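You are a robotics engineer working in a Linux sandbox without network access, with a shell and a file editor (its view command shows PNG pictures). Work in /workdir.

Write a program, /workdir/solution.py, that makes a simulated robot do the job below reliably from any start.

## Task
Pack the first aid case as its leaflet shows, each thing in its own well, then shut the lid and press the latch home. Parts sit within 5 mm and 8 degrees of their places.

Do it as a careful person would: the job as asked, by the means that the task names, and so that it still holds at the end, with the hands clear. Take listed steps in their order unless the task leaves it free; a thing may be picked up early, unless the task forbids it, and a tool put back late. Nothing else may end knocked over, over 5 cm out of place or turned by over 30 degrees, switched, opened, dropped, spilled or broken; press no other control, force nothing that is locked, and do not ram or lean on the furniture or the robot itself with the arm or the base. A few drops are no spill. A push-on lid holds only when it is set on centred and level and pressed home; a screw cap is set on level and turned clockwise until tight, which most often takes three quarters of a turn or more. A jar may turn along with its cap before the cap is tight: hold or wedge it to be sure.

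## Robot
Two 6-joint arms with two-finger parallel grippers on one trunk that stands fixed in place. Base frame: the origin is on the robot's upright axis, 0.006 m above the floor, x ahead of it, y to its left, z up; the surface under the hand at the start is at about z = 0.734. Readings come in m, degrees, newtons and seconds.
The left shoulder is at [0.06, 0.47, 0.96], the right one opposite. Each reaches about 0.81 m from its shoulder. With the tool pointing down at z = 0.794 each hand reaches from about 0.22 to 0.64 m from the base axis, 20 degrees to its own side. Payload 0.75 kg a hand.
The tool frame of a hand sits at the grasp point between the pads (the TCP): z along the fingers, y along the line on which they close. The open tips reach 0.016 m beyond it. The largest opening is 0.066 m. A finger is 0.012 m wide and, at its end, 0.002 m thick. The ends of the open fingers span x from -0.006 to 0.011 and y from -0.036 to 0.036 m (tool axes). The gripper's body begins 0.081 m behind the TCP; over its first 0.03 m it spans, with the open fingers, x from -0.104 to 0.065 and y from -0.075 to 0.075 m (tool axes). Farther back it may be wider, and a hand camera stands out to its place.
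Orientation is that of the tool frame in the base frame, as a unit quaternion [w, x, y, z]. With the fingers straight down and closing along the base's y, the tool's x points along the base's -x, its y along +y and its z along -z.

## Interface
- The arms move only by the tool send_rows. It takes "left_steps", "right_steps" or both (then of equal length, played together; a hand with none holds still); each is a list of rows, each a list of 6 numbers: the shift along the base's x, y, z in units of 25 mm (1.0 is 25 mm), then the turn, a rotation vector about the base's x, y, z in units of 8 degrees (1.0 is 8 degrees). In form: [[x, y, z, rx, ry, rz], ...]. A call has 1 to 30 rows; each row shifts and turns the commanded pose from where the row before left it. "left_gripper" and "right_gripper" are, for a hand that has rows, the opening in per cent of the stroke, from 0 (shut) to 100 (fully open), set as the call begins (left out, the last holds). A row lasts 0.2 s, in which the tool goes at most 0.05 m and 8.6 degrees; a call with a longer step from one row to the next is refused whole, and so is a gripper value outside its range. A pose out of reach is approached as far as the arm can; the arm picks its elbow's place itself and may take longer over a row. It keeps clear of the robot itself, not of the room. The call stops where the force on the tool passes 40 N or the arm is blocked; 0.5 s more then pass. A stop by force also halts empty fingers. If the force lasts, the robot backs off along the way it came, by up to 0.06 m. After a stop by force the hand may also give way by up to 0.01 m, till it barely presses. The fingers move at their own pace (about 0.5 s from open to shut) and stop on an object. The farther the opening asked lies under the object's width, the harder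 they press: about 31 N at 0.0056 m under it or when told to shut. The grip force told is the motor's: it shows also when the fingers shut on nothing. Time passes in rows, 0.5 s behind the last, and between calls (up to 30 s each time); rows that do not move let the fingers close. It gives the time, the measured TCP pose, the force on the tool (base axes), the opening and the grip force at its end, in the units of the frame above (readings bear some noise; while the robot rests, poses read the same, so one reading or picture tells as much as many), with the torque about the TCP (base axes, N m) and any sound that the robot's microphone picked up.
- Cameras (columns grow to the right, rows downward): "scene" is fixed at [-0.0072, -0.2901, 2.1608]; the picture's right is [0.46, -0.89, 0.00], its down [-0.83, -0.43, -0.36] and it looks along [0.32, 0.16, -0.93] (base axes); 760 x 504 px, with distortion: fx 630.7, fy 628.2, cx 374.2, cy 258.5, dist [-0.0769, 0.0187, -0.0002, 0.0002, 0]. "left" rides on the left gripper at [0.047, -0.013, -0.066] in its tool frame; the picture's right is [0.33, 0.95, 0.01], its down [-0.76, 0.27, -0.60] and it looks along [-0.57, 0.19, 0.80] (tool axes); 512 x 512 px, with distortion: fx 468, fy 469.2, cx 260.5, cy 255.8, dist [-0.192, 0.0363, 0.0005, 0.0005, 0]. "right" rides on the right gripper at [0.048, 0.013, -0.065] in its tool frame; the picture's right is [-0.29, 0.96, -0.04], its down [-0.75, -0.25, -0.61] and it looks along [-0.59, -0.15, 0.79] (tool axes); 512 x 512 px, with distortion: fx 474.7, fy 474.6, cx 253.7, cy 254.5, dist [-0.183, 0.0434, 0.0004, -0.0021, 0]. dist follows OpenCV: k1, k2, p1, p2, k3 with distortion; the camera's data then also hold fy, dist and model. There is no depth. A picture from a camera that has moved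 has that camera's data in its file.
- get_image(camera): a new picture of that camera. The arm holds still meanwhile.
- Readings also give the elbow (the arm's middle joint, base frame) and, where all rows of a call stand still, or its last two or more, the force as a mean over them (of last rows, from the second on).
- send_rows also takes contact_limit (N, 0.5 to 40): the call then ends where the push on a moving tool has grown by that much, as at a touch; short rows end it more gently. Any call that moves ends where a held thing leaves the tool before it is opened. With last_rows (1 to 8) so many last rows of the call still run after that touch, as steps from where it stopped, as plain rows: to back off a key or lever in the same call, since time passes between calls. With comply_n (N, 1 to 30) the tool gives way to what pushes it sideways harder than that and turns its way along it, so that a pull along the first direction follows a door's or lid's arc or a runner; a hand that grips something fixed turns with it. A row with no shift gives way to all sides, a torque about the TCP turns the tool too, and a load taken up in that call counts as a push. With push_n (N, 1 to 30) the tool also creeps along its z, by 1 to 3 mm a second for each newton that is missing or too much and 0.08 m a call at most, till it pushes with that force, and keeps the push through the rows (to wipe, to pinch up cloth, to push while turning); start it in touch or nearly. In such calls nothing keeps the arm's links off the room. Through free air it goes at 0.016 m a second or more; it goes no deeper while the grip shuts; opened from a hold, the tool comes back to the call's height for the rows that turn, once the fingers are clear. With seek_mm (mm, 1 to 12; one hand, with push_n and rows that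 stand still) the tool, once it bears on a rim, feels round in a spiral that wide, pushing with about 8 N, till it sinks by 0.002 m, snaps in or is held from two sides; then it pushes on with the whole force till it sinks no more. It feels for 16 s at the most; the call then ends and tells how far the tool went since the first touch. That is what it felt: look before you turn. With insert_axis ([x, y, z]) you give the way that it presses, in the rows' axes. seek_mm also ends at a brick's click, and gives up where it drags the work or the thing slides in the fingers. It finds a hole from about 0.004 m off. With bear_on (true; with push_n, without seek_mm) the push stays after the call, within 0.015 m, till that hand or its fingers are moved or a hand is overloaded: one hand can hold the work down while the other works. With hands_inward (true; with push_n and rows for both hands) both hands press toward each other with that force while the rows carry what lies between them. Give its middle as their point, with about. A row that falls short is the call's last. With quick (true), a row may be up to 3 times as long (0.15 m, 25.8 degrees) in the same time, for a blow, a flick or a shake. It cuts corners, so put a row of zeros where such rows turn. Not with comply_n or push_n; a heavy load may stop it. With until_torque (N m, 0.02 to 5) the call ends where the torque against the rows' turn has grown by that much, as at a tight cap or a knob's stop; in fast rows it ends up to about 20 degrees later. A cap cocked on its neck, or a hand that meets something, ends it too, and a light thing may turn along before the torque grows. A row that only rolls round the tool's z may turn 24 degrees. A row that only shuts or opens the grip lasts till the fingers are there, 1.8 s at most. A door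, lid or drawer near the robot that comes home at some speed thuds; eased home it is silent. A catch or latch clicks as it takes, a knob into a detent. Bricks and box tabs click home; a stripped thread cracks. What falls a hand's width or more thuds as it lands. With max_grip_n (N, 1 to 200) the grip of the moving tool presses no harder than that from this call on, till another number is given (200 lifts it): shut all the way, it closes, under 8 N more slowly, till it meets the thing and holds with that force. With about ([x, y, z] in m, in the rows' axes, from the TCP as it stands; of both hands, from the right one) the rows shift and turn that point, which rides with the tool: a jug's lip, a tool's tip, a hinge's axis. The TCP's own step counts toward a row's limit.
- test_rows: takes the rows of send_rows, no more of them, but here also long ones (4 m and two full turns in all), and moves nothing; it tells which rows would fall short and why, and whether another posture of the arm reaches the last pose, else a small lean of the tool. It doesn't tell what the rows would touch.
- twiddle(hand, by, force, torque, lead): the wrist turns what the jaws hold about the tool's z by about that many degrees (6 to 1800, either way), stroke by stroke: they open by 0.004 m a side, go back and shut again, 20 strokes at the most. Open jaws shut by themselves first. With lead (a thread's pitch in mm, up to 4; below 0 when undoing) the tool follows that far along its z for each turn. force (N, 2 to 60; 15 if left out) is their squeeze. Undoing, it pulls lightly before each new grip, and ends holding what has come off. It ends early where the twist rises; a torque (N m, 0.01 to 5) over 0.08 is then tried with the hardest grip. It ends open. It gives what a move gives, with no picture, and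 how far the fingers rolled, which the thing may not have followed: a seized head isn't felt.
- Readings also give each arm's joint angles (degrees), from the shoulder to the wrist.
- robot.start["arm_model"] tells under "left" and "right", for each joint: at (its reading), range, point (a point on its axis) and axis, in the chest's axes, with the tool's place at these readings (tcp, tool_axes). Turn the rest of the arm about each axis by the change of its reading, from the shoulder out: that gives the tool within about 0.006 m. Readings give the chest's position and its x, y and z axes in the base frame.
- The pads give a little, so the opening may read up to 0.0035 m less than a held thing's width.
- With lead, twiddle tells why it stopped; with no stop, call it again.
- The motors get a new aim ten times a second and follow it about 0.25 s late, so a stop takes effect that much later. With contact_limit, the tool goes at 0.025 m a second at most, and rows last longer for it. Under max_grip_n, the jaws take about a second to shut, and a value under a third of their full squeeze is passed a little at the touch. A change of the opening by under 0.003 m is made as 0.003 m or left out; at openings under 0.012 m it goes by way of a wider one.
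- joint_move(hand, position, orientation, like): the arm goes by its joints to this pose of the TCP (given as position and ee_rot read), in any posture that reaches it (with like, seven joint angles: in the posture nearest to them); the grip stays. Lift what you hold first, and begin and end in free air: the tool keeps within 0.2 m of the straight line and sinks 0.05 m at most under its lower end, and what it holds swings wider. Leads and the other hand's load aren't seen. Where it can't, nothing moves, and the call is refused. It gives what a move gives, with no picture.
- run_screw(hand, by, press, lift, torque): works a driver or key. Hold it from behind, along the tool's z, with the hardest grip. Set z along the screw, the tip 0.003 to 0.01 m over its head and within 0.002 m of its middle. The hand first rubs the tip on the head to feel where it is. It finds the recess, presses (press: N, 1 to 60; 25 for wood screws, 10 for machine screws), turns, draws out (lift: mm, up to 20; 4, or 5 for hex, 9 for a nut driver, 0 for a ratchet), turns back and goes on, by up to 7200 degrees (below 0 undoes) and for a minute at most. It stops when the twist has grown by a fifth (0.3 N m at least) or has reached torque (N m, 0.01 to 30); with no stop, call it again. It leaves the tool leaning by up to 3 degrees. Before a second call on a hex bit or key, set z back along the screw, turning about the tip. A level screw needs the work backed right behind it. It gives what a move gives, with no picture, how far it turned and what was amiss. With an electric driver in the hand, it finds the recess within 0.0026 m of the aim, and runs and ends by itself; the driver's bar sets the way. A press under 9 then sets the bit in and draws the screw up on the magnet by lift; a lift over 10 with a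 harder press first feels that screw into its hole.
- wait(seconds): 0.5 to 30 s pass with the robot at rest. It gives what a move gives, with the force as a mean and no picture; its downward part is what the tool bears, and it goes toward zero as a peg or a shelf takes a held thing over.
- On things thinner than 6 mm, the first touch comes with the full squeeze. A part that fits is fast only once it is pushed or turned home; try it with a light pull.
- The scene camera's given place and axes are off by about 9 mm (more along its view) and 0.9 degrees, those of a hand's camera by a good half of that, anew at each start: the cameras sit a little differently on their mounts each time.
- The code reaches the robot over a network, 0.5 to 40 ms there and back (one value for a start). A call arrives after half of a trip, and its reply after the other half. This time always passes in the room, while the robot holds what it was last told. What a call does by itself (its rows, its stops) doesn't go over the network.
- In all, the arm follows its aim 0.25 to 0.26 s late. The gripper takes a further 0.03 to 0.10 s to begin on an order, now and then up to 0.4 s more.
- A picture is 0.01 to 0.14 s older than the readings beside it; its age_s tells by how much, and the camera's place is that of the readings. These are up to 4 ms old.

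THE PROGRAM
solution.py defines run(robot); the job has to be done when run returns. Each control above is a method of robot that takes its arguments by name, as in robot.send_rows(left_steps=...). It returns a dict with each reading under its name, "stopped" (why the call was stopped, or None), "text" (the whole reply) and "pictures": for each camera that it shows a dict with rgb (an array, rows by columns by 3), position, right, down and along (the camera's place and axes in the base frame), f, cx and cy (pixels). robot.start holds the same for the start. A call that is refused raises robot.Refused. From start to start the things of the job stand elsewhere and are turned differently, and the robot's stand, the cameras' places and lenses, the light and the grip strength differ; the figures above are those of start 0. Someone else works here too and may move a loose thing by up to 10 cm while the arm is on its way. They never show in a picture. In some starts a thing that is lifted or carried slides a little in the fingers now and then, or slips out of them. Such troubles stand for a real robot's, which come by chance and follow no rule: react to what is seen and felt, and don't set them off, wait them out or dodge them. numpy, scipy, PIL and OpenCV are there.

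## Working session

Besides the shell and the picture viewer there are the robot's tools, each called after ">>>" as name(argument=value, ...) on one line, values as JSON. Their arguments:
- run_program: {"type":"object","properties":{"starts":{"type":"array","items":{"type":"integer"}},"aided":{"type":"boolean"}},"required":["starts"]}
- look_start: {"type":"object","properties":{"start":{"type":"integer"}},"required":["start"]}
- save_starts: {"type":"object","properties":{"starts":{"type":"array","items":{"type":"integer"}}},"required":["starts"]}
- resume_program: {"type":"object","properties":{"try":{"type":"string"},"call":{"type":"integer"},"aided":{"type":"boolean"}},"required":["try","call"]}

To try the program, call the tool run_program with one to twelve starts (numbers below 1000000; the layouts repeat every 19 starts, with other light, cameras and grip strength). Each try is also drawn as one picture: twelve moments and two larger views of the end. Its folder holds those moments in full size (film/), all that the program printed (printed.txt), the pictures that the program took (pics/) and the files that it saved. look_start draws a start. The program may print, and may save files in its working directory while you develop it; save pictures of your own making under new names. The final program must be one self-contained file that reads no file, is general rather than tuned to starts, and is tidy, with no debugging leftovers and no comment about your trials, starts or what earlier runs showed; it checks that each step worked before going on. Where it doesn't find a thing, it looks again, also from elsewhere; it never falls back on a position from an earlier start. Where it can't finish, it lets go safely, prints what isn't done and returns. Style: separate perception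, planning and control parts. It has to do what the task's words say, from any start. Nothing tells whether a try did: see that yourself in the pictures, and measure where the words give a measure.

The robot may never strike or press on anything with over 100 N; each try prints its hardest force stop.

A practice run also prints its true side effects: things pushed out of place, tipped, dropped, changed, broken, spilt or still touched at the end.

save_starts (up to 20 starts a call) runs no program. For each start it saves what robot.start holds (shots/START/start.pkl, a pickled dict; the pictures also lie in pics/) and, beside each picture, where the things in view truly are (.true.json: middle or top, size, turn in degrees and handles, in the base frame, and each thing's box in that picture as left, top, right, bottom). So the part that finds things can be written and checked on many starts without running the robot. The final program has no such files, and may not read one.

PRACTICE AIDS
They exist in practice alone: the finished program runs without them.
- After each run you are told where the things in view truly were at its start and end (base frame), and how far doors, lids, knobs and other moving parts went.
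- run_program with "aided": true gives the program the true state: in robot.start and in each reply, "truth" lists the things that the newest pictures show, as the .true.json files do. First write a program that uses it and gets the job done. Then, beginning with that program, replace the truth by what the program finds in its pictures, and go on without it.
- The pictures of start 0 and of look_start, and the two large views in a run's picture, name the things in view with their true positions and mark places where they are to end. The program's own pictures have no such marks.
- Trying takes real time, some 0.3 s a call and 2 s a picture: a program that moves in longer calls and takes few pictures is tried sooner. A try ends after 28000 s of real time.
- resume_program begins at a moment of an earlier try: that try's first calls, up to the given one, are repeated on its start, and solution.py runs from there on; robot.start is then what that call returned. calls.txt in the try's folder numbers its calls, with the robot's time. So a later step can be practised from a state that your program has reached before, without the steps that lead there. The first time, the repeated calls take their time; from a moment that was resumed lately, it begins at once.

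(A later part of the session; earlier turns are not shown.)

```bash
cd /workdir && sed -n 1,260p src/40_find.py
```

```text
# The tints that each colour takes: chroma and its spread, first when pale or shaded, then when full.
PALETTE = np.array([[(-0.09, -0.09, 0.030), (-0.12, -0.13, 0.040)], [(-0.02, -0.06, 0.035), (0.03, 0.07, 0.045)],
                    [(0.14, -0.11, 0.045), (0.11, -0.24, 0.050)], [(0.07, -0.45, 0.070), (0.16, -1.70, 0.120)],
                    [(0.04, 0.22, 0.060), (0.45, 0.80, 0.150)], [(-0.19, 0.01, 0.045), (-0.40, 0.25, 0.110)],
                    [(0.28, -0.28, 0.070), (0.62, -0.75, 0.160)], [(0.45, -0.01, 0.100), (1.30, 0.00, 0.270)],
                    [(-0.35, -0.24, 0.070), (-1.20, -0.60, 0.180)]], np.float32)
IS_TABLE, IS_WHITE, IS_BEIGE, IS_YELLOW, IS_PURPLE, IS_BLUE, IS_BROWN, IS_RED, IS_GREEN, IN_VIEW = range(10)


def palette_odds(tints):
    start, run = PALETTE[:, 0].T, (PALETTE[:, 1] - PALETTE[:, 0]).T
    red, blue = (tints[..., k, None] - start[k] for k in (0, 1))
    part = np.clip((red * run[0] + blue * run[1]) / (run[0] ** 2 + run[1] ** 2), 0, 1)
    return np.exp(-0.5 * ((red - part * run[0]) ** 2 + (blue - part * run[1]) ** 2) / (start[2] + part * run[2]) ** 2)


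def classify(picture):
    """For every second pixel, how well it passes for each colour of the palette (0 to 255)."""
    rgb, valid = picture.gain * cv2.blur(picture.raw, (3, 3))[::2, ::2], picture.valid[::2, ::2]
    light = np.log(rgb.max(-1) + 15)
    light -= np.percentile(light[valid], 50) if valid.any() else 0
    odds = palette_odds(chroma(rgb))
    odds /= np.maximum(odds.max(-1, keepdims=True), 0.03)
    odds[..., IS_WHITE] *= np.clip(2 * light + 2.3, 0, 1)
    return (255 * valid[..., None] * np.dstack([odds, valid])).astype(np.uint8)


def on_plane(camera, rays, height):
    """Where a camera's rays meet a level plane."""
    rays = rays @ camera[:3, :3].T
    return camera[:3, 3] + rays * (height - camera[2, 3]) / np.minimum(rays[..., 2:], -1e-3)


def climb(score, guesses, vary, rounds, random, families=1):
    """Improves the best guesses by ever smaller random changes; gives them with their scores."""
    for size in np.geomspace(1, 0.12, rounds):
        brood = np.concatenate([guesses[None], vary(guesses, size * random.normal(size=(400 // families, len(guesses), 6)))])
        scores = score(brood.reshape((-1,) + guesses.shape[1:])).reshape(brood.shape[:2])
        guesses = brood[scores.argmax(0), np.arange(len(guesses))]
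    return guesses, scores.max(0)


class Pattern:
    """Points on a shape with their colours, and points just around it that should lack them."""

    def __init__(self, kind, random):
        shape, rows = kind.shape, []
        for way in unit(random.normal(size=(150, 3)) + 2.5 * Z * (kind in (CASE, TRAY))):
            eye = shape.middle + way
            rays = shape.middle + random.uniform(-1, 1, (30, 3)) * shape.half - eye
            depth, normal, colour = shape.cast(eye, rays)
            rows.append(np.c_[eye + depth[:, None] * rays, normal, colour][np.isfinite(depth)])
        rows = np.vstack(rows)
        colours = palette_odds(chroma(rows[:, 6:])).argmax(1)
        share = np.bincount(colours)[colours] ** -0.7
        picks = random.choice(len(rows), 200 if kind is CASE else 90, False, share / share.sum())
        self.points, self.normals, self.colours = rows[picks, :3], rows[picks, 3:6], colours[picks]
        ways = unit(random.normal(size=(600, 3)))
        height = shape.skin[:500] @ ways.T
        outermost = (height > height.max(0) - 1.5 * MM) * random.uniform(size=height.shape)
        picks = np.flatnonzero(outermost.any(1))[:90]
        self.ways = ways[outermost[picks].argmax(1)]
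        self.halo, self.contrast = shape.skin[picks] + 5 * MM * self.ways, 0.1 if kind is CASE else 0.6
        self.own = {IS_GREEN} if kind is LATCH else set(self.colours)

    def score(self, view, camera, poses, scale, on_white=False):
        """How well a picture bears out each of the poses; on a white ground only the coloured parts tell."""
        poses = scaled(inverse(camera) @ poses, 1 / scale).astype(np.float32)
        towards = unit(inverse(poses)[:, :3, 3])
        u, v = view.cells(carry(poses, self.points.astype(np.float32)))
        facing, agreement = np.maximum(towards @ self.normals.T, 0), view.classes[v, u, self.colours]
        telling = np.maximum(agreement, view.classes[v, u, IN_VIEW]).clip(255 if on_white else 80)
        facing *= (self.colours != IS_WHITE) | (not on_white)
        inside = (facing * agreement).sum(1) / ((facing * telling).sum(1) + 1e-9)
        u, v = view.cells(carry(poses, self.halo.astype(np.float32)))
        grazing = np.exp(-(towards @ self.ways.T / 0.3) ** 2)
        outside = np.max([view.classes[v, u, colour] for colour in self.own], 0) / 255
        return inside - self.contrast * (grazing * outside).sum(1) / (grazing.sum(1) + 1e-9)


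def detail(image, seen):
    """The part of an image that is seen, without its grain and its shading."""
    fine, coarse = (cv2.GaussianBlur(image * seen, (0, 0), size) / (cv2.GaussianBlur(seen, (0, 0), size) + 1e-6)
                    for size in (1.5, 4))
    return (fine - coarse) * seen


class Eyes:
    """Takes pictures with the hands' cameras and checks in them what the world believes."""

    def __init__(self, robot, world):
        self.robot, self.world, self.random = robot, world, np.random.default_rng(0)
        self.tints = {hand: np.zeros((100, 100)) for hand in HANDS}
        self.gains = {hand: np.ones(3, np.float32) for hand in HANDS}

    def take(self, hand):
        world = self.world
        picture = Picture(self.robot.get_image(camera=hand)["pictures"][hand])
        picture.hide_fingers(world.mount(hand), world.stances[hand].opening)
        picture.gain = self.gains[hand]
        view = View(hand, picture, world.stances)
        if world.camera(view)[2, 3] > world.table + 0.33:
            self._balance(view)
        view.classes = classify(picture)
        return view

    def _balance(self, view):
        """Set the camera's colour gains so that the commonest tint on the table is the table's."""
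        picture, camera = view.picture, self.world.camera(view)
        pixels = np.argwhere(picture.valid[::8, ::8])[:, ::-1] * 8
        spots = on_plane(camera, picture.rays(pixels), self.world.table)
        bare = trace(self.world.solids(camera), picture.rays(pixels), Z)[2] < 0
        u, v = pixels[bare & (np.abs(spots[:, 0] - 0.43) < 0.17) & (np.abs(spots[:, 1] + 0.1) < 0.45)].T
        self.tints[view.hand] += np.histogram2d(*chroma(cv2.blur(picture.rgb, (7, 7))[v, u]).T, 100, [(-0.6, 0.4)] * 2)[0]
        counts = cv2.GaussianBlur(self.tints[view.hand], (0, 0), 2.5)
        if counts.sum() > 300:
            tint = np.array(np.unravel_index(counts.argmax(), counts.shape)) / 100 - 0.595
            self.gains[view.hand][[0, 2]] = np.exp(1.1 * (chroma(TABLE) - tint))

    def likeness(self, view, thing, pose):
        """The share of a thing, posed so in the camera, that is in view, and how well its colours agree."""
        shape, picture = self.world.looks(thing.kind), view.picture
        grid = np.mgrid[-0.9:1:0.3, -0.9:1:0.3, -0.9:1:0.3].reshape(3, -1).T
        points = carry(pose, shape.middle + grid * shape.half)
        rays = points / np.maximum(points[:, 2:], 1e-3)
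        depth, _, colour = shape.cast(inverse(pose)[:3, 3], rays @ pose[:3, :3])
        others = self.world.solids(self.world.camera(view), [thing], view.stances)
        seen = (depth < trace(others, rays, Z)[0]) & picture.shows(picture.project(points))
        u, v = view.cells(points[seen])
        agreement = view.classes[v, u, palette_odds(chroma(colour[seen])).argmax(1)] / 255
        rgb = picture.raw[2 * v, 2 * u]
        telling = np.where((rgb.min(-1) > 170) | (rgb.max(-1) < 80), np.maximum(agreement, 0.2), 1)  # glare and deep shade
        return seen.sum() / max(np.isfinite(depth).sum(), 1), agreement.sum() / max(telling.sum(), 1)

    def legibility(self, view, thing, pose):
        """How well the view shows the print of a thing, if it is posed so in the camera."""
        picture, total = view.picture, 0.0
        others = self.world.solids(self.world.camera(view), [thing], view.stances)
        for face in thing.kind.prints:
            points = carry(pose, face.points.reshape(-1, 3))
            pixels, facing = picture.project(points), -unit(points.mean(0)) @ pose[:3, :3] @ face.normal
            seen = picture.shows(pixels) & (points[:, 2] < trace(others, points / points[:, 2:], Z)[0])
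            if facing < 0.2 or seen.mean() < 0.4:
                continue
            seen, pixels = seen.reshape(face.ink.shape).astype(float), pixels.reshape(*face.ink.shape, 2).astype(np.float32)
            brightness = np.log(cv2.remap(picture.rgb[..., 1], pixels, None, cv2.INTER_LINEAR) + 10.0)
            a, b = (unit(detail(image, seen).ravel()) for image in (brightness, face.ink))
            total += max(a @ b, 0) ** 2 * seen.mean()
        return total

    def examine(self, view, thing):
        """The match of a thing in a view, or None if too little of it is in sight."""
        if self.likeness(view, thing, self.world.seen_from(view, thing))[0] < 0.06:
            return None
        match = self.world.match(view, thing)
        if match is None or match.count < 25:
            return None
        match.share, match.colour = self.likeness(view, thing, match.pose)
        if thing.kind.soft and match.colour > 0.75:  # a dent takes some of its edges away
            match.score += 0.4 * np.clip(0.5 - match.score, 0, match.score)
        return match

    def confirm(self, view, thing):
        """Whether the view shows the thing where it is believed to be; None if it can't tell."""
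        match = self.examine(view, thing)
        if match is None:
            return None
        mark = match.score * np.clip(match.colour / 0.6, 0.58, 1)
        if mark > (0.2 if thing.holder in HANDS or thing.kind.soft else 0.28) and match.surprise < 7:
            self.world.absorb(view, thing, match)
            return True
        return False if match.share > 0.3 else None

    def has_moved(self, view, thing, spread):
        """Whether the thing fits the view clearly better if it is allowed to have moved by so much."""
        stayed = self.examine(view, thing)
        with self.world.supposing():
            self.world.loosen(thing, spread)
            moved = self.examine(view, thing)
        return bool(stayed and moved) and moved.score > max(1.12 * stayed.score, 0.25)

    def certain(self, view, thing):
        """Like `confirm`, but for a thing that may not be there at all."""
        match = self.examine(view, thing)
        if match is None or match.share < 0.6 or match.score < thing.kind.proof or match.score * match.colour < 0.22:
            return False
        self.world.absorb(view, thing, match)
        return True

    def suppose(self, views, thing, pose, spread):
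        """How well the views show a thing near a pose in its holder, and where they put it there."""
        world = self.world
        with world.supposing():
            world.put(thing, world.frame(thing.holder) @ pose, spread, thing.holder)
            marks = []
            for view in views + views[:-1]:
                world.forget_drift(view.hand)
                if isinstance(thing.holder, Thing):
                    self.confirm(view, thing.holder)
                match = self.examine(view, thing)
                marks.append(match.score * min(match.colour / thing.kind.vivid, 1) ** 2 if match else 0)
                if match:
                    world.absorb(view, thing, match)
            return np.mean(marks[-len(views):]), inverse(world.frame(thing.holder)) @ world.pose(thing)

    def best_fit(self, views, thing, pose, spread):
        """The best of many suppositions, scattered ever closer around a pose in the holder."""
        best = self.suppose(views, thing, pose, spread)
        for size in np.repeat([2.0, 1.0], [22, 8]):
            middle = pose if size > 1 else best[1]
            guess = shift(*middle[:3, 3]) @ to_pose(size * spread * self.random.normal(size=6)) @ scaled(middle, 0)
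            best = max(best, self.suppose(views, thing, guess, spread), key=lambda fit: fit[0])
        return best

    def in_sight(self, view, points):
        camera, world = self.world.camera(view), self.world
        local = carry(inverse(camera), points) / world.scale
        solids = world.solids(camera, (), view.stances)
        solids += [(shape, scaled(inverse(camera) @ pose, 1 / world.scale)) for shape, pose in world.covers()]
        clear = trace(solids, local / np.maximum(local[:, 2:], 1e-3), Z)[0] > local[:, 2] - 0.01
        return clear & view.picture.shows(view.picture.project(local)) & (local[:, 2] < 0.85)


class Finder:
    """Looks for the table, the leaflet and the things in views, without knowing where they are."""

    def __init__(self, world, eyes):
        self.world, self.eyes = world, eyes
        self.random = np.random.default_rng(0)
        self.patterns = {kind: Pattern(kind, self.random) for kind in [CASE, *(seat.kind for seat in SEATS), LATCH]}

    def _bare(self, views, points):
        """How surely the views show the bare table at each point; 0.4 where none can tell."""
        world, total, count = self.world, 0.04, 0.1
        hiding = [(CASE_BULK, world.within(CASE, np.eye(4)))] + world.covers()
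        for view in views:
            camera, shown = inverse(world.camera(view)), view.picture.valid[::2, ::2].astype(np.uint8)
            for shape, pose in hiding:
                outline = np.column_stack(view.cells(carry(camera @ pose, shape.skin * world.scale)))
                cv2.fillConvexPoly(shown, cv2.convexHull(outline.astype(np.int32)), 0)
            u, v = view.cells(carry(camera, points))
            bare = (view.classes[v, u, IS_TABLE] > 200) & (view.classes[v, u, IS_WHITE] < 80)
            total, count = total + bare * shown[v, u], count + shown[v, u]
        return total / count

    def desk(self, views):
        """Fits the table's outline: bare table just inside it and none just outside."""
        run = np.linspace(-1, 1, 25)
        border = np.vstack([np.c_[run, 0 * run + k][:, ::order] for k in (-1, 1) for order in (1, -1)])
        rings = [border * (DESK + k * MM) for k in (-70, -35, -12, 12, 35, 70)]
        points, signs = np.pad(np.vstack(rings), ((0, 0), (0, 1))) + self.world.table * Z, np.repeat([1, -1], 300)

        def score(poses):
            return self._bare(views, carry(poses, points)) @ signs

        self.world.desk = climb(score, shift(0.57, -0.12)[None],
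                                lambda poses, noise: poses @ to_pose(noise * doubt(30, 80, 0, 0, 0, 4)),
                                9, self.random)[0][0]

    def leaflet(self, views):
```

```bash
cd /workdir && ls runs/064_start5718 && sed -n 140,175p runs/064_start5718/calls.txt | cut -c1-260 && cat src/60_control.py | sed -n 1,145p
```

```text
calls.txt
film
film.png
pics
printed.txt
solution.py
140 425.9 s send_rows
141 425.9 s get_image
142 452.9 s send_rows
143 452.9 s get_image
144 488.5 s send_rows
145 495.1 s send_rows
146 497.7 s send_rows
147 497.7 s get_image
148 498.8 s send_rows
149 501.8 s send_rows
150 503.6 s send_rows
151 503.6 s get_image
152 505.9 s send_rows
153 511.5 s send_rows
154 513.3 s send_rows
155 515.8 s send_rows
156 519.2 s send_rows
157 523.1 s send_rows
158 523.1 s get_image
159 524.2 s send_rows
160 527.8 s send_rows
161 529.5 s send_rows
162 529.6 s get_image
163 531.9 s send_rows
164 537.4 s send_rows
165 538.8 s send_rows
166 541.4 s send_rows
167 544.5 s send_rows
168 547.8 s send_rows
169 547.8 s get_image
170 548.9 s send_rows
171 552.3 s send_rows
172 554.1 s send_rows
173 554.1 s get_image
174 556.4 s send_rows
175 561.9 s send_rows
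# ==================================================================================================
# Control
# ==================================================================================================

FRICTION = np.array([0.15, 0.48, 0.3, 0.14, 0.17, 0.18]) * DEG  # how far an unloaded joint trails
DRAG = np.array([0, 0.066, 0.015, 0.03, 0.06, 0]) * DEG  # how much farther for each N m of weight
SAG = np.array([0.33, 0.145, 0.08, 0.56, 0.27, 0]) * DEG  # how far it yields for each N m


class Setback(Exception):
    """A step did not go as planned; the job takes stock and tries again."""

    def __init__(self, reason, gravity=1):
        super().__init__(reason)
        self.gravity = gravity


def lost(thing):
    thing.astray = True
    return Setback(f"the {thing.kind.name} is not where it should be")


class Arm:
    """Moves one arm along joint paths, leading it by what its weight and friction will take."""

    def __init__(self, robot, world, hand, arms):
        self.robot, self.world, self.hand, self.arms = robot, world, hand, arms
        self.reply = robot.start
        self.gripped = None  # the width at which the jaws shut
        self.restart(np.zeros(6), 0.3)

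    def _command(self, q, lead, torques):
        weight = weight_torques(self.hand, q)
        return tool_pose(self.hand, q + SAG * (torques - weight) + (FRICTION + DRAG * np.abs(weight)) * lead)

    def restart(self, lead, unborne=0.0):
        """Reckon anew, from where the arm stands, which pose the robot is aiming at."""
        q, self.lead, self.learning = self.world.stances[self.hand].q, lead, 1.0
        self.command = self._command(q, lead, unborne * weight_torques(self.hand, q))

    def _send(self, poses, **options):
        poses = np.concatenate([[self.command], poses])
        moves = np.diff(poses[:, :3, 3], axis=0) / 0.025
        turns = to_step(poses[1:] @ inverse(poses[:-1]))[:, 3:] / (8 * DEG)
        rows = np.c_[moves, turns].tolist()
        for first in range(0, len(rows), 30):
            self.reply = self.robot.send_rows(**{f"{self.hand}_steps": rows[first:first + 30]}, **options)
            for hand in HANDS:
                self.world.move(hand, read_joints(self.reply, hand), self.reply[f"{hand}_width"])
            if self.reply["stopped"]:
                for arm in self.arms.values():
                    arm.restart(np.zeros(6), 0.3)
                raise Setback(self.reply["stopped"])
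            if "out of reach" in self.reply["text"]:
                raise self._halt("a pose is out of reach")
        self.command = poses[-1]

    def _halt(self, reason):
        self.restart(self.lead)
        return Setback(reason)

    def follow(self, legs, pace=0.04, learning=0.2, push=0 * Z, **options):
        """Go along legs (arrays of true joint angles), easing in and out of each.

        With `learning`, that share of the miss at the end is made up for in all later moves.
        """
        rows, here = [], self.world.stances[self.hand].q
        state = self.world.state
        for leg in legs:
            way = np.vstack([here, leg - self.world.zero(self.hand) - state[DRIFT[self.hand]]])
            sense = np.clip((way[1:] - here) / (0.2 * DEG) + self.world.stances[self.hand].sense, -1, 1)
            way[1:] += sense * state[PLAY[self.hand]]
            rows += self._rows(way, pace, push_torques(self.hand, way[-1], push))
            here = way[-1]
        self._send(self._limit([self.command] + rows), **options)
        miss = read_tool(self.reply, self.hand)[:3, 3] - tool_pose(self.hand, here)[:3, 3]
        if not learning:
            return
        if np.linalg.norm(miss) > 0.04:
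            raise self._halt("the arm has not followed")
        if np.linalg.norm(miss) > 0.008 and self.learning < 0.4:
            self.learning = 0.6
        else:
            error = to_step(inverse(tool_pose(self.hand, here)) @ read_tool(self.reply, self.hand)) * [0, 0, 0, 1, 1, 1]
            gain, self.learning = max(learning, self.learning), self.learning / (1 + self.learning)
            self.command = shift(*gain * miss) @ self.command @ to_pose(gain * error)

    def _rows(self, way, pace, torques):
        tools = tool_pose(self.hand, way)
        turning = np.linalg.norm(to_step(inverse(tools[:-1]) @ tools[1:])[:, 3:], axis=1)
        marks = np.r_[0, np.cumsum(np.maximum(travel(way[1:], way[:-1]) / pace, turning / (7 * DEG)) + 1e-6)]
        count = int(marks[-1]) + 3
        speed = np.minimum(np.minimum(np.arange(1, count + 1) / 2, np.arange(count, 0, -1) / 3), 1)
        at = np.r_[0, np.cumsum(speed)] / speed.sum() * marks[-1]
        q = np.stack([np.interp(at, marks, column) for column in way.T], 1)
        leads = []
        for change in np.diff(q, axis=0):
            self.lead = np.clip(0.5 * self.lead + change * count / (0.08 * DEG), -1, 1)
            leads.append(self.lead)
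        return list(self._command(q, np.array(leads[:1] + leads), torques))

    @staticmethod
    def _limit(poses):
        """The poses after the first, with more put in wherever a row would be too long."""
        result = []
        for a, b in zip(poses, poses[1:]):
            step = to_step(inverse(a) @ b)
            count = 1 + int(max(np.linalg.norm(step[:3]) / 0.049, np.linalg.norm(step[3:]) / (8.4 * DEG)))
            result += list(a @ to_pose(np.arange(1, count + 1)[:, None] / count * step))
        return result

    def bear(self, way, force, give):
        """Press ever harder one way: up to that force, till something clicks or till it gives too far.

        The hand rocks a little on its fingertips, so that the elbow's friction doesn't add to the force read.
        """
        hand, tips = self.hand, self.world.tool(self.hand) @ shift(*TIP)
        outward = unit(link_frames(hand, self.world.joints(hand))[4, :3, 3] - SHOULDER[hand])
        step = np.r_[0.15 * MM * way @ tips[:3, :3], 0.2 * DEG * (outward @ way) * np.cross(Z, outward @ tips[:3, :3])]
        for push in np.arange(force, 3, -3)[::-1]:
            gone = (self.world.tool(hand) @ shift(*TIP) - tips)[:3, 3] @ way
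            if self.heard("click") or gone > give or np.linalg.norm(self.reply[f"{hand}_force"]) > 35:
                break
            self.follow([solve_joints(hand, tips @ to_pose(push * step) @ shift(*-TIP))[None]], learning=0.0, push=push * way)

    def heard(self, sound):
        return sound in self.reply["text"]

    def grip(self, opening, squeeze=None):
        options = {f"{self.hand}_gripper": float(np.clip(100 * opening / STROKE, 0, 100))}
        if squeeze:
            options["max_grip_n"] = squeeze
        self.gripped = STROKE if squeeze else None
        self._send([self.command], **options)
        self.gripped = self.world.stances[self.hand].opening if squeeze else None
        return self.world.stances[self.hand].opening

    def holds(self):
        return self.gripped is not None and self.world.stances[self.hand].opening > max(self.gripped - 10 * MM, MM)

    def presses(self):
        return self.reply[f"{self.hand}_gripper_force"] > 0.7
```

```bash
cd /workdir && cat src/90_run.py && cat dev/stub.sh && sed -n 100,210p src/30_edges.py
```

```text
PATIENCE, MOST_MOVES = 25, 70  # how many setbacks the job puts up with, and how many moves of things


class Job:
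    def __init__(self, robot):
        self.world = world = World(robot.start)
        eyes, motion = Eyes(robot, world), MotionPlanner(world)
        finder, closing = Finder(world, eyes), ClosingPlanner(world, motion)
        self.planner = PackingPlanner(world, motion)
        self.case_planner = CasePlanner(world, self.planner, closing)
        self.hands = Hands(robot, world, motion, eyes)
        self.survey = Survey(world, self.hands, eyes, finder)
        self.packer = Packer(world, self.hands, eyes, self.planner)
        self.closer = Closer(world, self.hands, eyes, finder, closing)
        self.arrangements = 2  # how often the case may still be slid before the packing begins
        self.moves_made, self.centred, self.closed = 0, False, False
        self.troubles = (Setback, robot.Refused, ArithmeticError, LookupError, ValueError)

    def carry_out(self, moves):
        for move in moves:
            if self.moves_made == MOST_MOVES:
                raise Setback("the work gets no further", PATIENCE)
            self.moves_made += 1
            self.packer.carry_out(move)

    def make_room(self, urgent):
        moves = self.case_planner.moves(urgent)
        if not moves:
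            for thing in self.world.loose():  # perhaps it doesn't lie as believed
                thing.astray = any(seat in urgent and seat.kind is thing.kind for seat in SEATS)
            raise Setback("no hand can get at the next piece of work", 4)
        self.carry_out(moves)

    def work(self):
        """Put right what a setback has left, and do the rest of the job."""
        for hand in HANDS:
            self.packer.free(hand)
        self.survey.take_stock()
        while self.arrangements:
            moves = self.case_planner.moves()
            self.carry_out(moves)
            self.arrangements = (self.arrangements - 1) * bool(moves)
        while not all(self.world.filled(seat) for seat in SEATS):
            if move := self.planner.packing_move() or self.planner.freeing_move():
                self.carry_out([move])
            else:
                self.make_room(self.planner.pairs())
        if not self.centred:
            self.centred = True
            for thing in self.world.contents(self.world.first(CASE)):
                if move := self.planner.centring_move(thing):
                    self.packer.centre(move, thing)
        while not self.closed:
            self.closed = self.closer.close()
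            if not self.closed:
                self.make_room([LID])
        for hand in HANDS:
            self.hands.park(hand)

    def give_up(self):
        """Put down what the hands hold, clear them and tell what is left."""
        for attempt, hand in itertools.product(range(4), HANDS):
            with suppress(*self.troubles):
                if attempt > 1 and self.world.load(hand):
                    self.packer.abandon(hand)
                self.packer.free(hand)
                self.hands.park(hand)
        left = [f"packing the {seat.kind.name}" for seat in SEATS if not self.world.filled(seat)]
        left += ["shutting the lid"] * bool(self.world.lid > 4 * DEG) + ["pressing the latch home"] * (not self.closed)
        print(f"Not done: {', '.join(left) or 'parking the hands'}.")


def run(robot):
    job, patience = Job(robot), PATIENCE
    while patience > 0:
        try:
            job.work()
            print("The case is packed, shut and latched.")
            return
        except job.troubles as trouble:
            patience -= trouble.gravity if isinstance(trouble, Setback) else 4
            print(f"Setback: {trouble}.")
    job.give_up()
#!/bin/bash
# stub.sh [DIR CALL [MOVES]]
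cat > /workdir/solution.py <<E
exec(open('/workdir/dev/lib.py').read())
def run(robot): dev_run(robot,$([ -n "$1" ] && echo "('$1',$2)" || echo None),${PAT:-12},${3:-999})
E
    CANDIDATES = 8

    def __init__(self, picture, shape, pose, others, up, spread, most):
        edges = shape.edges_from(inverse(pose)[:3, 3])
        points = carry(pose, edges[:, :3])
        keep = np.flatnonzero((points[:, 2] > 0.015) & picture.shows(picture.project(points)))
        keep = thin_out(keep, 3 * most)
        solids = [(shape, pose)] + others
        depth = trace(solids, points[keep] / points[keep, 2:], up)[0]
        keep = thin_out(keep[depth > points[keep, 2] - 1.5 * MM], most)
        self.count = len(keep)
        if self.count < 8:
            return
        local, points, tangent = edges[keep, :3], points[keep], edges[keep, 3:] @ pose[:3, :3].T
        self.index, self.pixels = keep, picture.project(points)
        along = unit(picture.project(points + 1e-4 * tangent) - self.pixels)
        self.normals = np.c_[-along[:, 1], along[:, 0]]
        self.zoom = picture.focal / points[:, 2]
        slope = np.c_[self.normals, -(self.normals * points[:, :2]).sum(1) / points[:, 2]]
        slope = self.zoom[:, None] * slope @ pose[:3, :3]
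        self.jacobian = np.c_[slope, np.cross(local, slope)]
        self.doubt = np.sqrt(np.mean(np.sum((self.jacobian @ spread) ** 2, 1)))
        self.range = int(np.clip(3.5 * self.doubt + 5, 7, 110))
        sides = [trace(solids, picture.rays(self.pixels + k * 1.2 * self.normals), up) for k in (-1, 1)]
        self._search(picture, along, sides)

    def _search(self, picture, along, sides):
        offsets = np.arange(-self.range - 2, self.range + 3)
        track = self.pixels[:, None] + offsets[:, None] * self.normals[:, None]
        strips = [picture.colours(track + k * 2.0 * along[:, None]) for k in (-1, 0, 1)]
        strip = sum(strips) / 3
        across = np.linalg.norm(strip[:, 2:] - strip[:, :-2], axis=-1)
        lengthwise = np.linalg.norm(strips[2] - strips[0], axis=-1)[:, 2:-2] / 2
        before, peak, after = across[:, :-2], across[:, 1:-1], across[:, 2:]
        seen = strip[:, :-4], strip[:, 4:]
        contrast = peak / (3 + 0.02 * (seen[0] + seen[1]).mean(-1))
        quality = (peak > before) * (peak >= after) * picture.shows(track[:, 2:-2])
        quality = quality * contrast ** 2 / (contrast ** 2 + 1) * peak ** 2 / (peak ** 2 + 6 * lengthwise ** 2 + 1)
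        for colour, (_, wanted, owner) in zip(seen, sides):
            tint = chroma(wanted)[:, None]
            miss = tint_distance(chroma(colour), tint) / (0.14 + 0.2 * np.linalg.norm(tint, axis=-1))
            floor = np.where(owner == 0, 0.15, 0.6)[:, None]
            quality = quality * (floor + (1 - floor) * np.exp(-0.5 * miss ** 2))
        step = np.log((sides[1][1] + 15) / (sides[0][1] + 15))
        agreement = (unit(np.log((seen[1] + 15) / (seen[0] + 15))) * unit(step)[:, None]).sum(-1)
        trust = np.clip(np.linalg.norm(step, axis=-1), 0, np.where((sides[0][2] == 0) & (sides[1][2] == 0), 0.9, 0.6))
        quality = quality * (1 - trust[:, None] * np.clip(0.8 - agreement, 0, 1))
        place = offsets[2:-2] + np.clip(0.5 * (after - before) / (2 * peak - before - after + 1e-6), -0.5, 0.5)
        best = np.argsort(-quality, 1)[:, :self.CANDIDATES]
        self.place, self.quality = np.take_along_axis(place, best, 1), np.take_along_axis(quality, best, 1)

    def _support(self, moved, width):
        return self.quality * np.exp(-0.5 * ((self.place - moved[..., None]) / width) ** 2)

    def explore(self, mean, spread, random):
        """The step that fits best, by a random search that narrows down from the belief."""
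        effect, start = self.jacobian @ spread, self.jacobian @ mean
        grid = np.arange(-self.range - 3, self.range + 3.01, 0.5)
        rows = np.arange(self.count) * len(grid)
        guesses = random.normal(size=(2500 if self.doubt > 6 else 600, 6)) * 1.2
        width, jitter = max(1.2, 0.22 * self.doubt), 0.35
        inner = np.linalg.cholesky(np.linalg.inv(effect.T @ effect / self.count / max(self.doubt / 2, 1) ** 2 + np.eye(6)))
        for _ in range(7):
            table = self._support(np.tile(grid[:, None], self.count), width).max(-1).T
            table[:, [0, -1]] = 0
            cell = np.clip(np.round((guesses @ effect.T + start - grid[0]) * 2), 0, len(grid) - 1)
            score = table.ravel()[cell.astype(int) + rows].mean(1) - 0.002 * (guesses ** 2).sum(1)
            elite = guesses[np.argsort(-score)[:25]]
            guesses = np.vstack([elite, np.repeat(elite, 16, 0) + jitter * random.normal(size=(400, 6)) @ inner.T])
            width, jitter = max(1.2, 0.68 * width), 0.72 * jitter
        return mean + spread @ elite[0]

    def refine(self, step, mean, spread):
        """Least squares from `step` on; leaves the measurement in `normal`, `pull` and `score`."""
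        noise = np.hypot(0.6, 0.2 * MM * self.zoom)
        for widen in (3.0, 3.0, 2.2, 2.2, 1.6, 1.6, 1.6):
            support = self._support(self.jacobian @ step, widen * noise[:, None])
            self.target = self.place[np.arange(self.count), support.argmax(1)]
            self.weight = support.max(1)
            weighted = self.jacobian.T * self.weight / noise ** 2 * min(1.0, 70 / self.count)
            self.normal, self.pull = weighted @ self.jacobian, weighted @ self.target
            step = mean + spread @ np.linalg.solve(spread.T @ self.normal @ spread + np.eye(6),
                                                   spread.T @ (self.pull - self.normal @ mean))
        self.score = self.weight.mean()
        return step


def thin_out(items, most):
    return items[np.linspace(0, len(items) - 1, most).astype(int)] if len(items) > most else items


def fit_pose(picture, shape, believed, spread, others, up):
    """Fits a shape to a picture; gives None where too little of it is in view."""
    random, pose = np.random.default_rng(0), believed
    for stage in range(4):
        mean = to_step(inverse(pose) @ believed)
        narrow = (1.0, 0.25, 0.0, 0.0)[stage]
        match = EdgeMatch(picture, shape, pose, others, up, spread * narrow, 250 if narrow else 600)
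        if match.count < 8:
            return None
        step = np.zeros(6)
        if match.doubt > 1.0:
            step = match.explore(mean * (stage == 0), spread * narrow, random)
        step = match.refine(step, mean, spread)
        if stage < 3:
            pose = pose @ to_pose(step)
    match.about, match.pose = pose, pose @ to_pose(step)
    match.surprise = np.linalg.norm(np.linalg.solve(spread, step - mean))
    return match
```

```bash
cd /workdir && ls runs/064_start5718/pics | grep png | sed -n 40,75p | tr '\n' ' '; grep -n get_image runs/064_start5718/calls.txt | awk '{print NR": "$0}' | sed -n 45,66p; cat dev/lastpics.py
```

```text
144_left.png 149_left.png 153_left.png 156_left.png 160_left.png 166_left.png 170_left.png 173_left.png 178_right.png 182_right.png 190_right.png 194_right.png 202_right.png 206_right.png 213_right.png 218_right.png 227_right.png 231_right.png 235_right.png 238_right.png 241_right.png 243_left.png 251_right.png 258_right.png 260_right.png 263_right.png 268_left.png 270_left.png 272_left.png 275_right.png 278_left.png 281_left.png 284_right.png 287_right.png 292_left.png 295_left.png 45: 147:147 497.7 s get_image
46: 151:151 503.6 s get_image
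47: 158:158 523.1 s get_image
48: 162:162 529.6 s get_image
49: 169:169 547.8 s get_image
50: 173:173 554.1 s get_image
51: 180:180 573.0 s get_image
52: 184:184 579.1 s get_image
53: 192:192 607.5 s get_image
54: 196:196 613.2 s get_image
55: 200:200 618.7 s get_image
56: 203:203 627.0 s get_image
57: 206:206 631.0 s get_image
58: 208:208 636.1 s get_image
59: 215:215 644.8 s get_image
60: 222:222 656.6 s get_image
61: 224:224 669.9 s get_image
62: 226:226 696.6 s get_image
63: 230:230 740.3 s get_image
64: 232:232 743.0 s get_image
65: 234:234 747.7 s get_image
66: 237:237 756.9 s get_image
# lastpics.py DIR from to  (indices into the sorted pictures) -> tmp/show.png
import sys,glob,cv2,numpy as np,os
ims=[]; a=sys.argv[1:]; size=int(os.environ.get('S',250)); cols=int(os.environ.get('C',6))
for d,i,j in zip(a[::3],a[1::3],a[2::3]):
    fs=sorted([f for f in glob.glob(f'runs/{d}/pics/*.png') if 'scene' not in f],key=lambda f:int(os.path.basename(f).split('_')[0]))
    for k in list(range(len(fs)))[int(i):int(j) or None]:
        im=cv2.resize(cv2.imread(fs[k]),(size,size),interpolation=cv2.INTER_AREA); cv2.putText(im,f'{d[-4:]} #{k} '+os.path.basename(fs[k])[:-4],(3,12),0,.4,(0,0,255)); ims.append(im)
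ims+=[0*ims[0]]*(-len(ims)%cols)
cv2.imwrite('tmp/show.png',np.vstack([np.hstack(ims[i:i+cols]) for i in range(0,len(ims),cols)]))
```

```bash
cd /workdir && S=400 C=4 python3 dev/lastpics.py 064_start5718 44 56; ls runs/064_start5718/pics | grep png | sort -n | sed -n 44,60p | tr '\n' ' '
```

```text
160_left.png 166_left.png 170_left.png 173_left.png 178_right.png 182_right.png 190_right.png 194_right.png 202_right.png 206_right.png 213_right.png 218_right.png 227_right.png 231_right.png 235_right.png 238_right.png 241_right.png 
```

View /workdir/tmp/show.png

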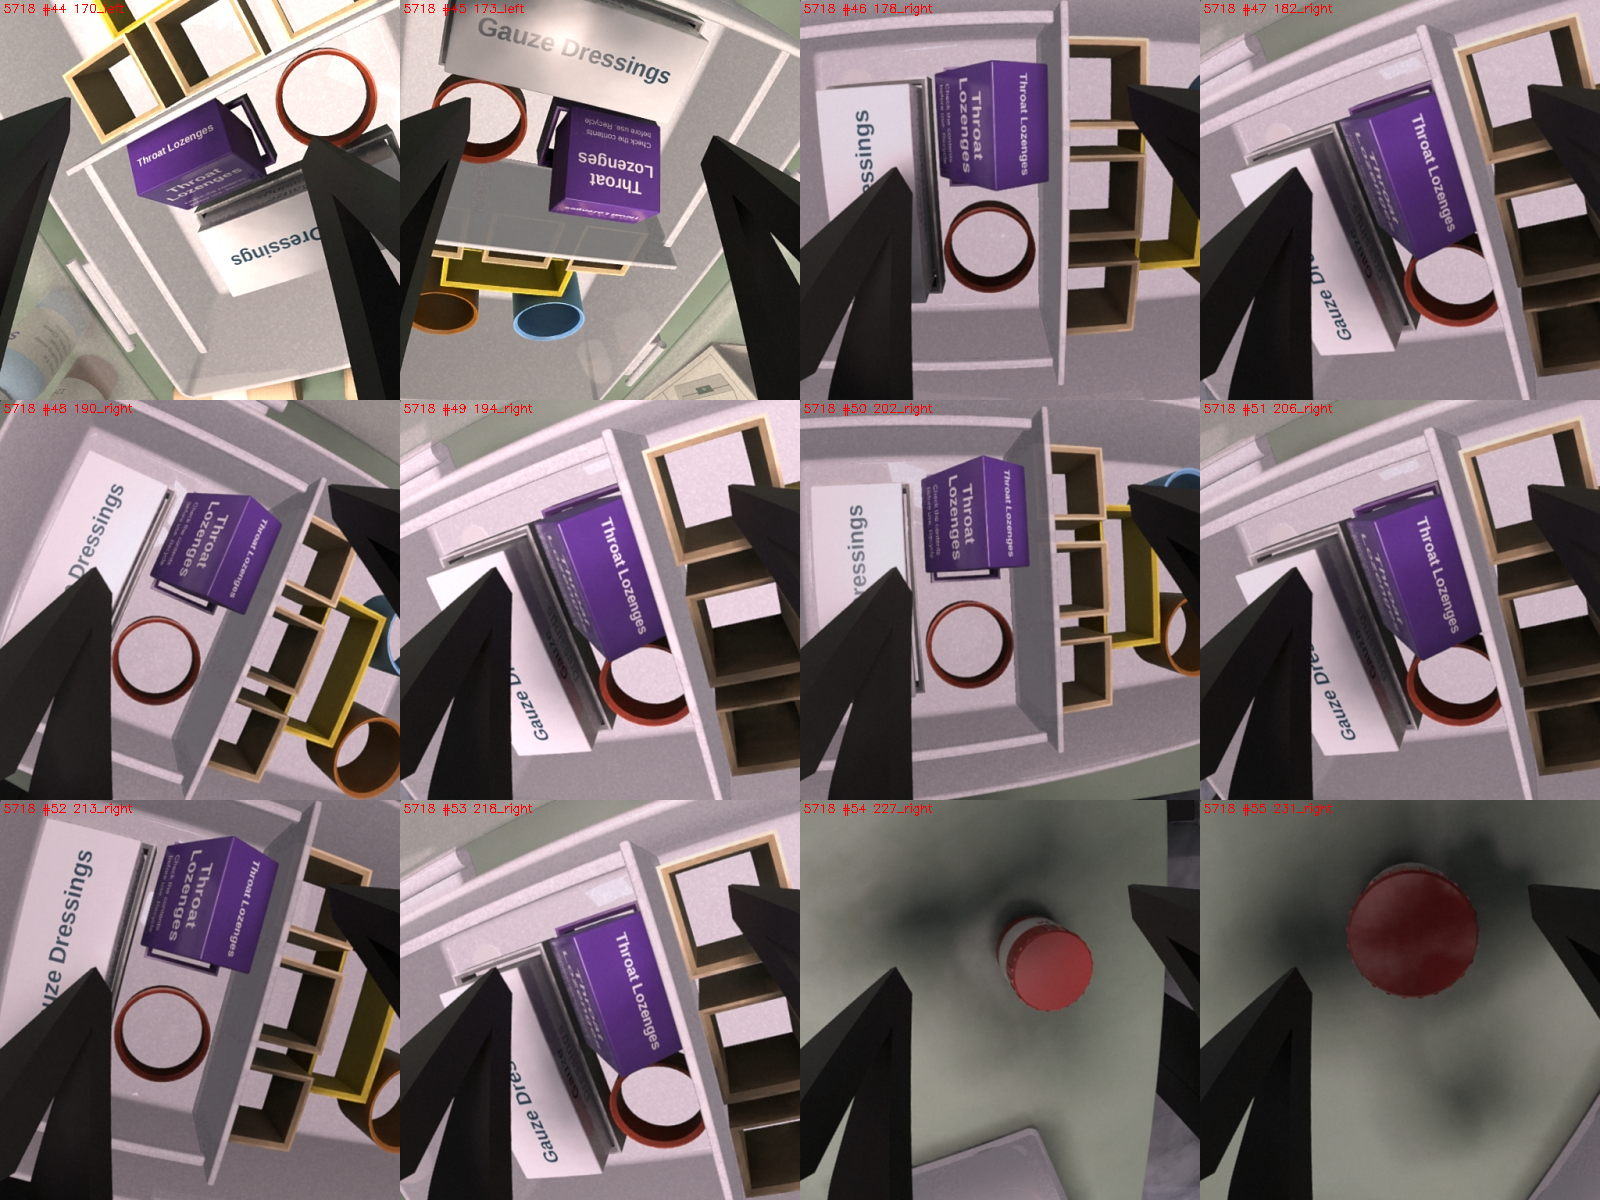

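```bash
cd /workdir && S=500 C=3 python3 dev/lastpics.py 064_start5718 38 44
```

```text
(no output)
```

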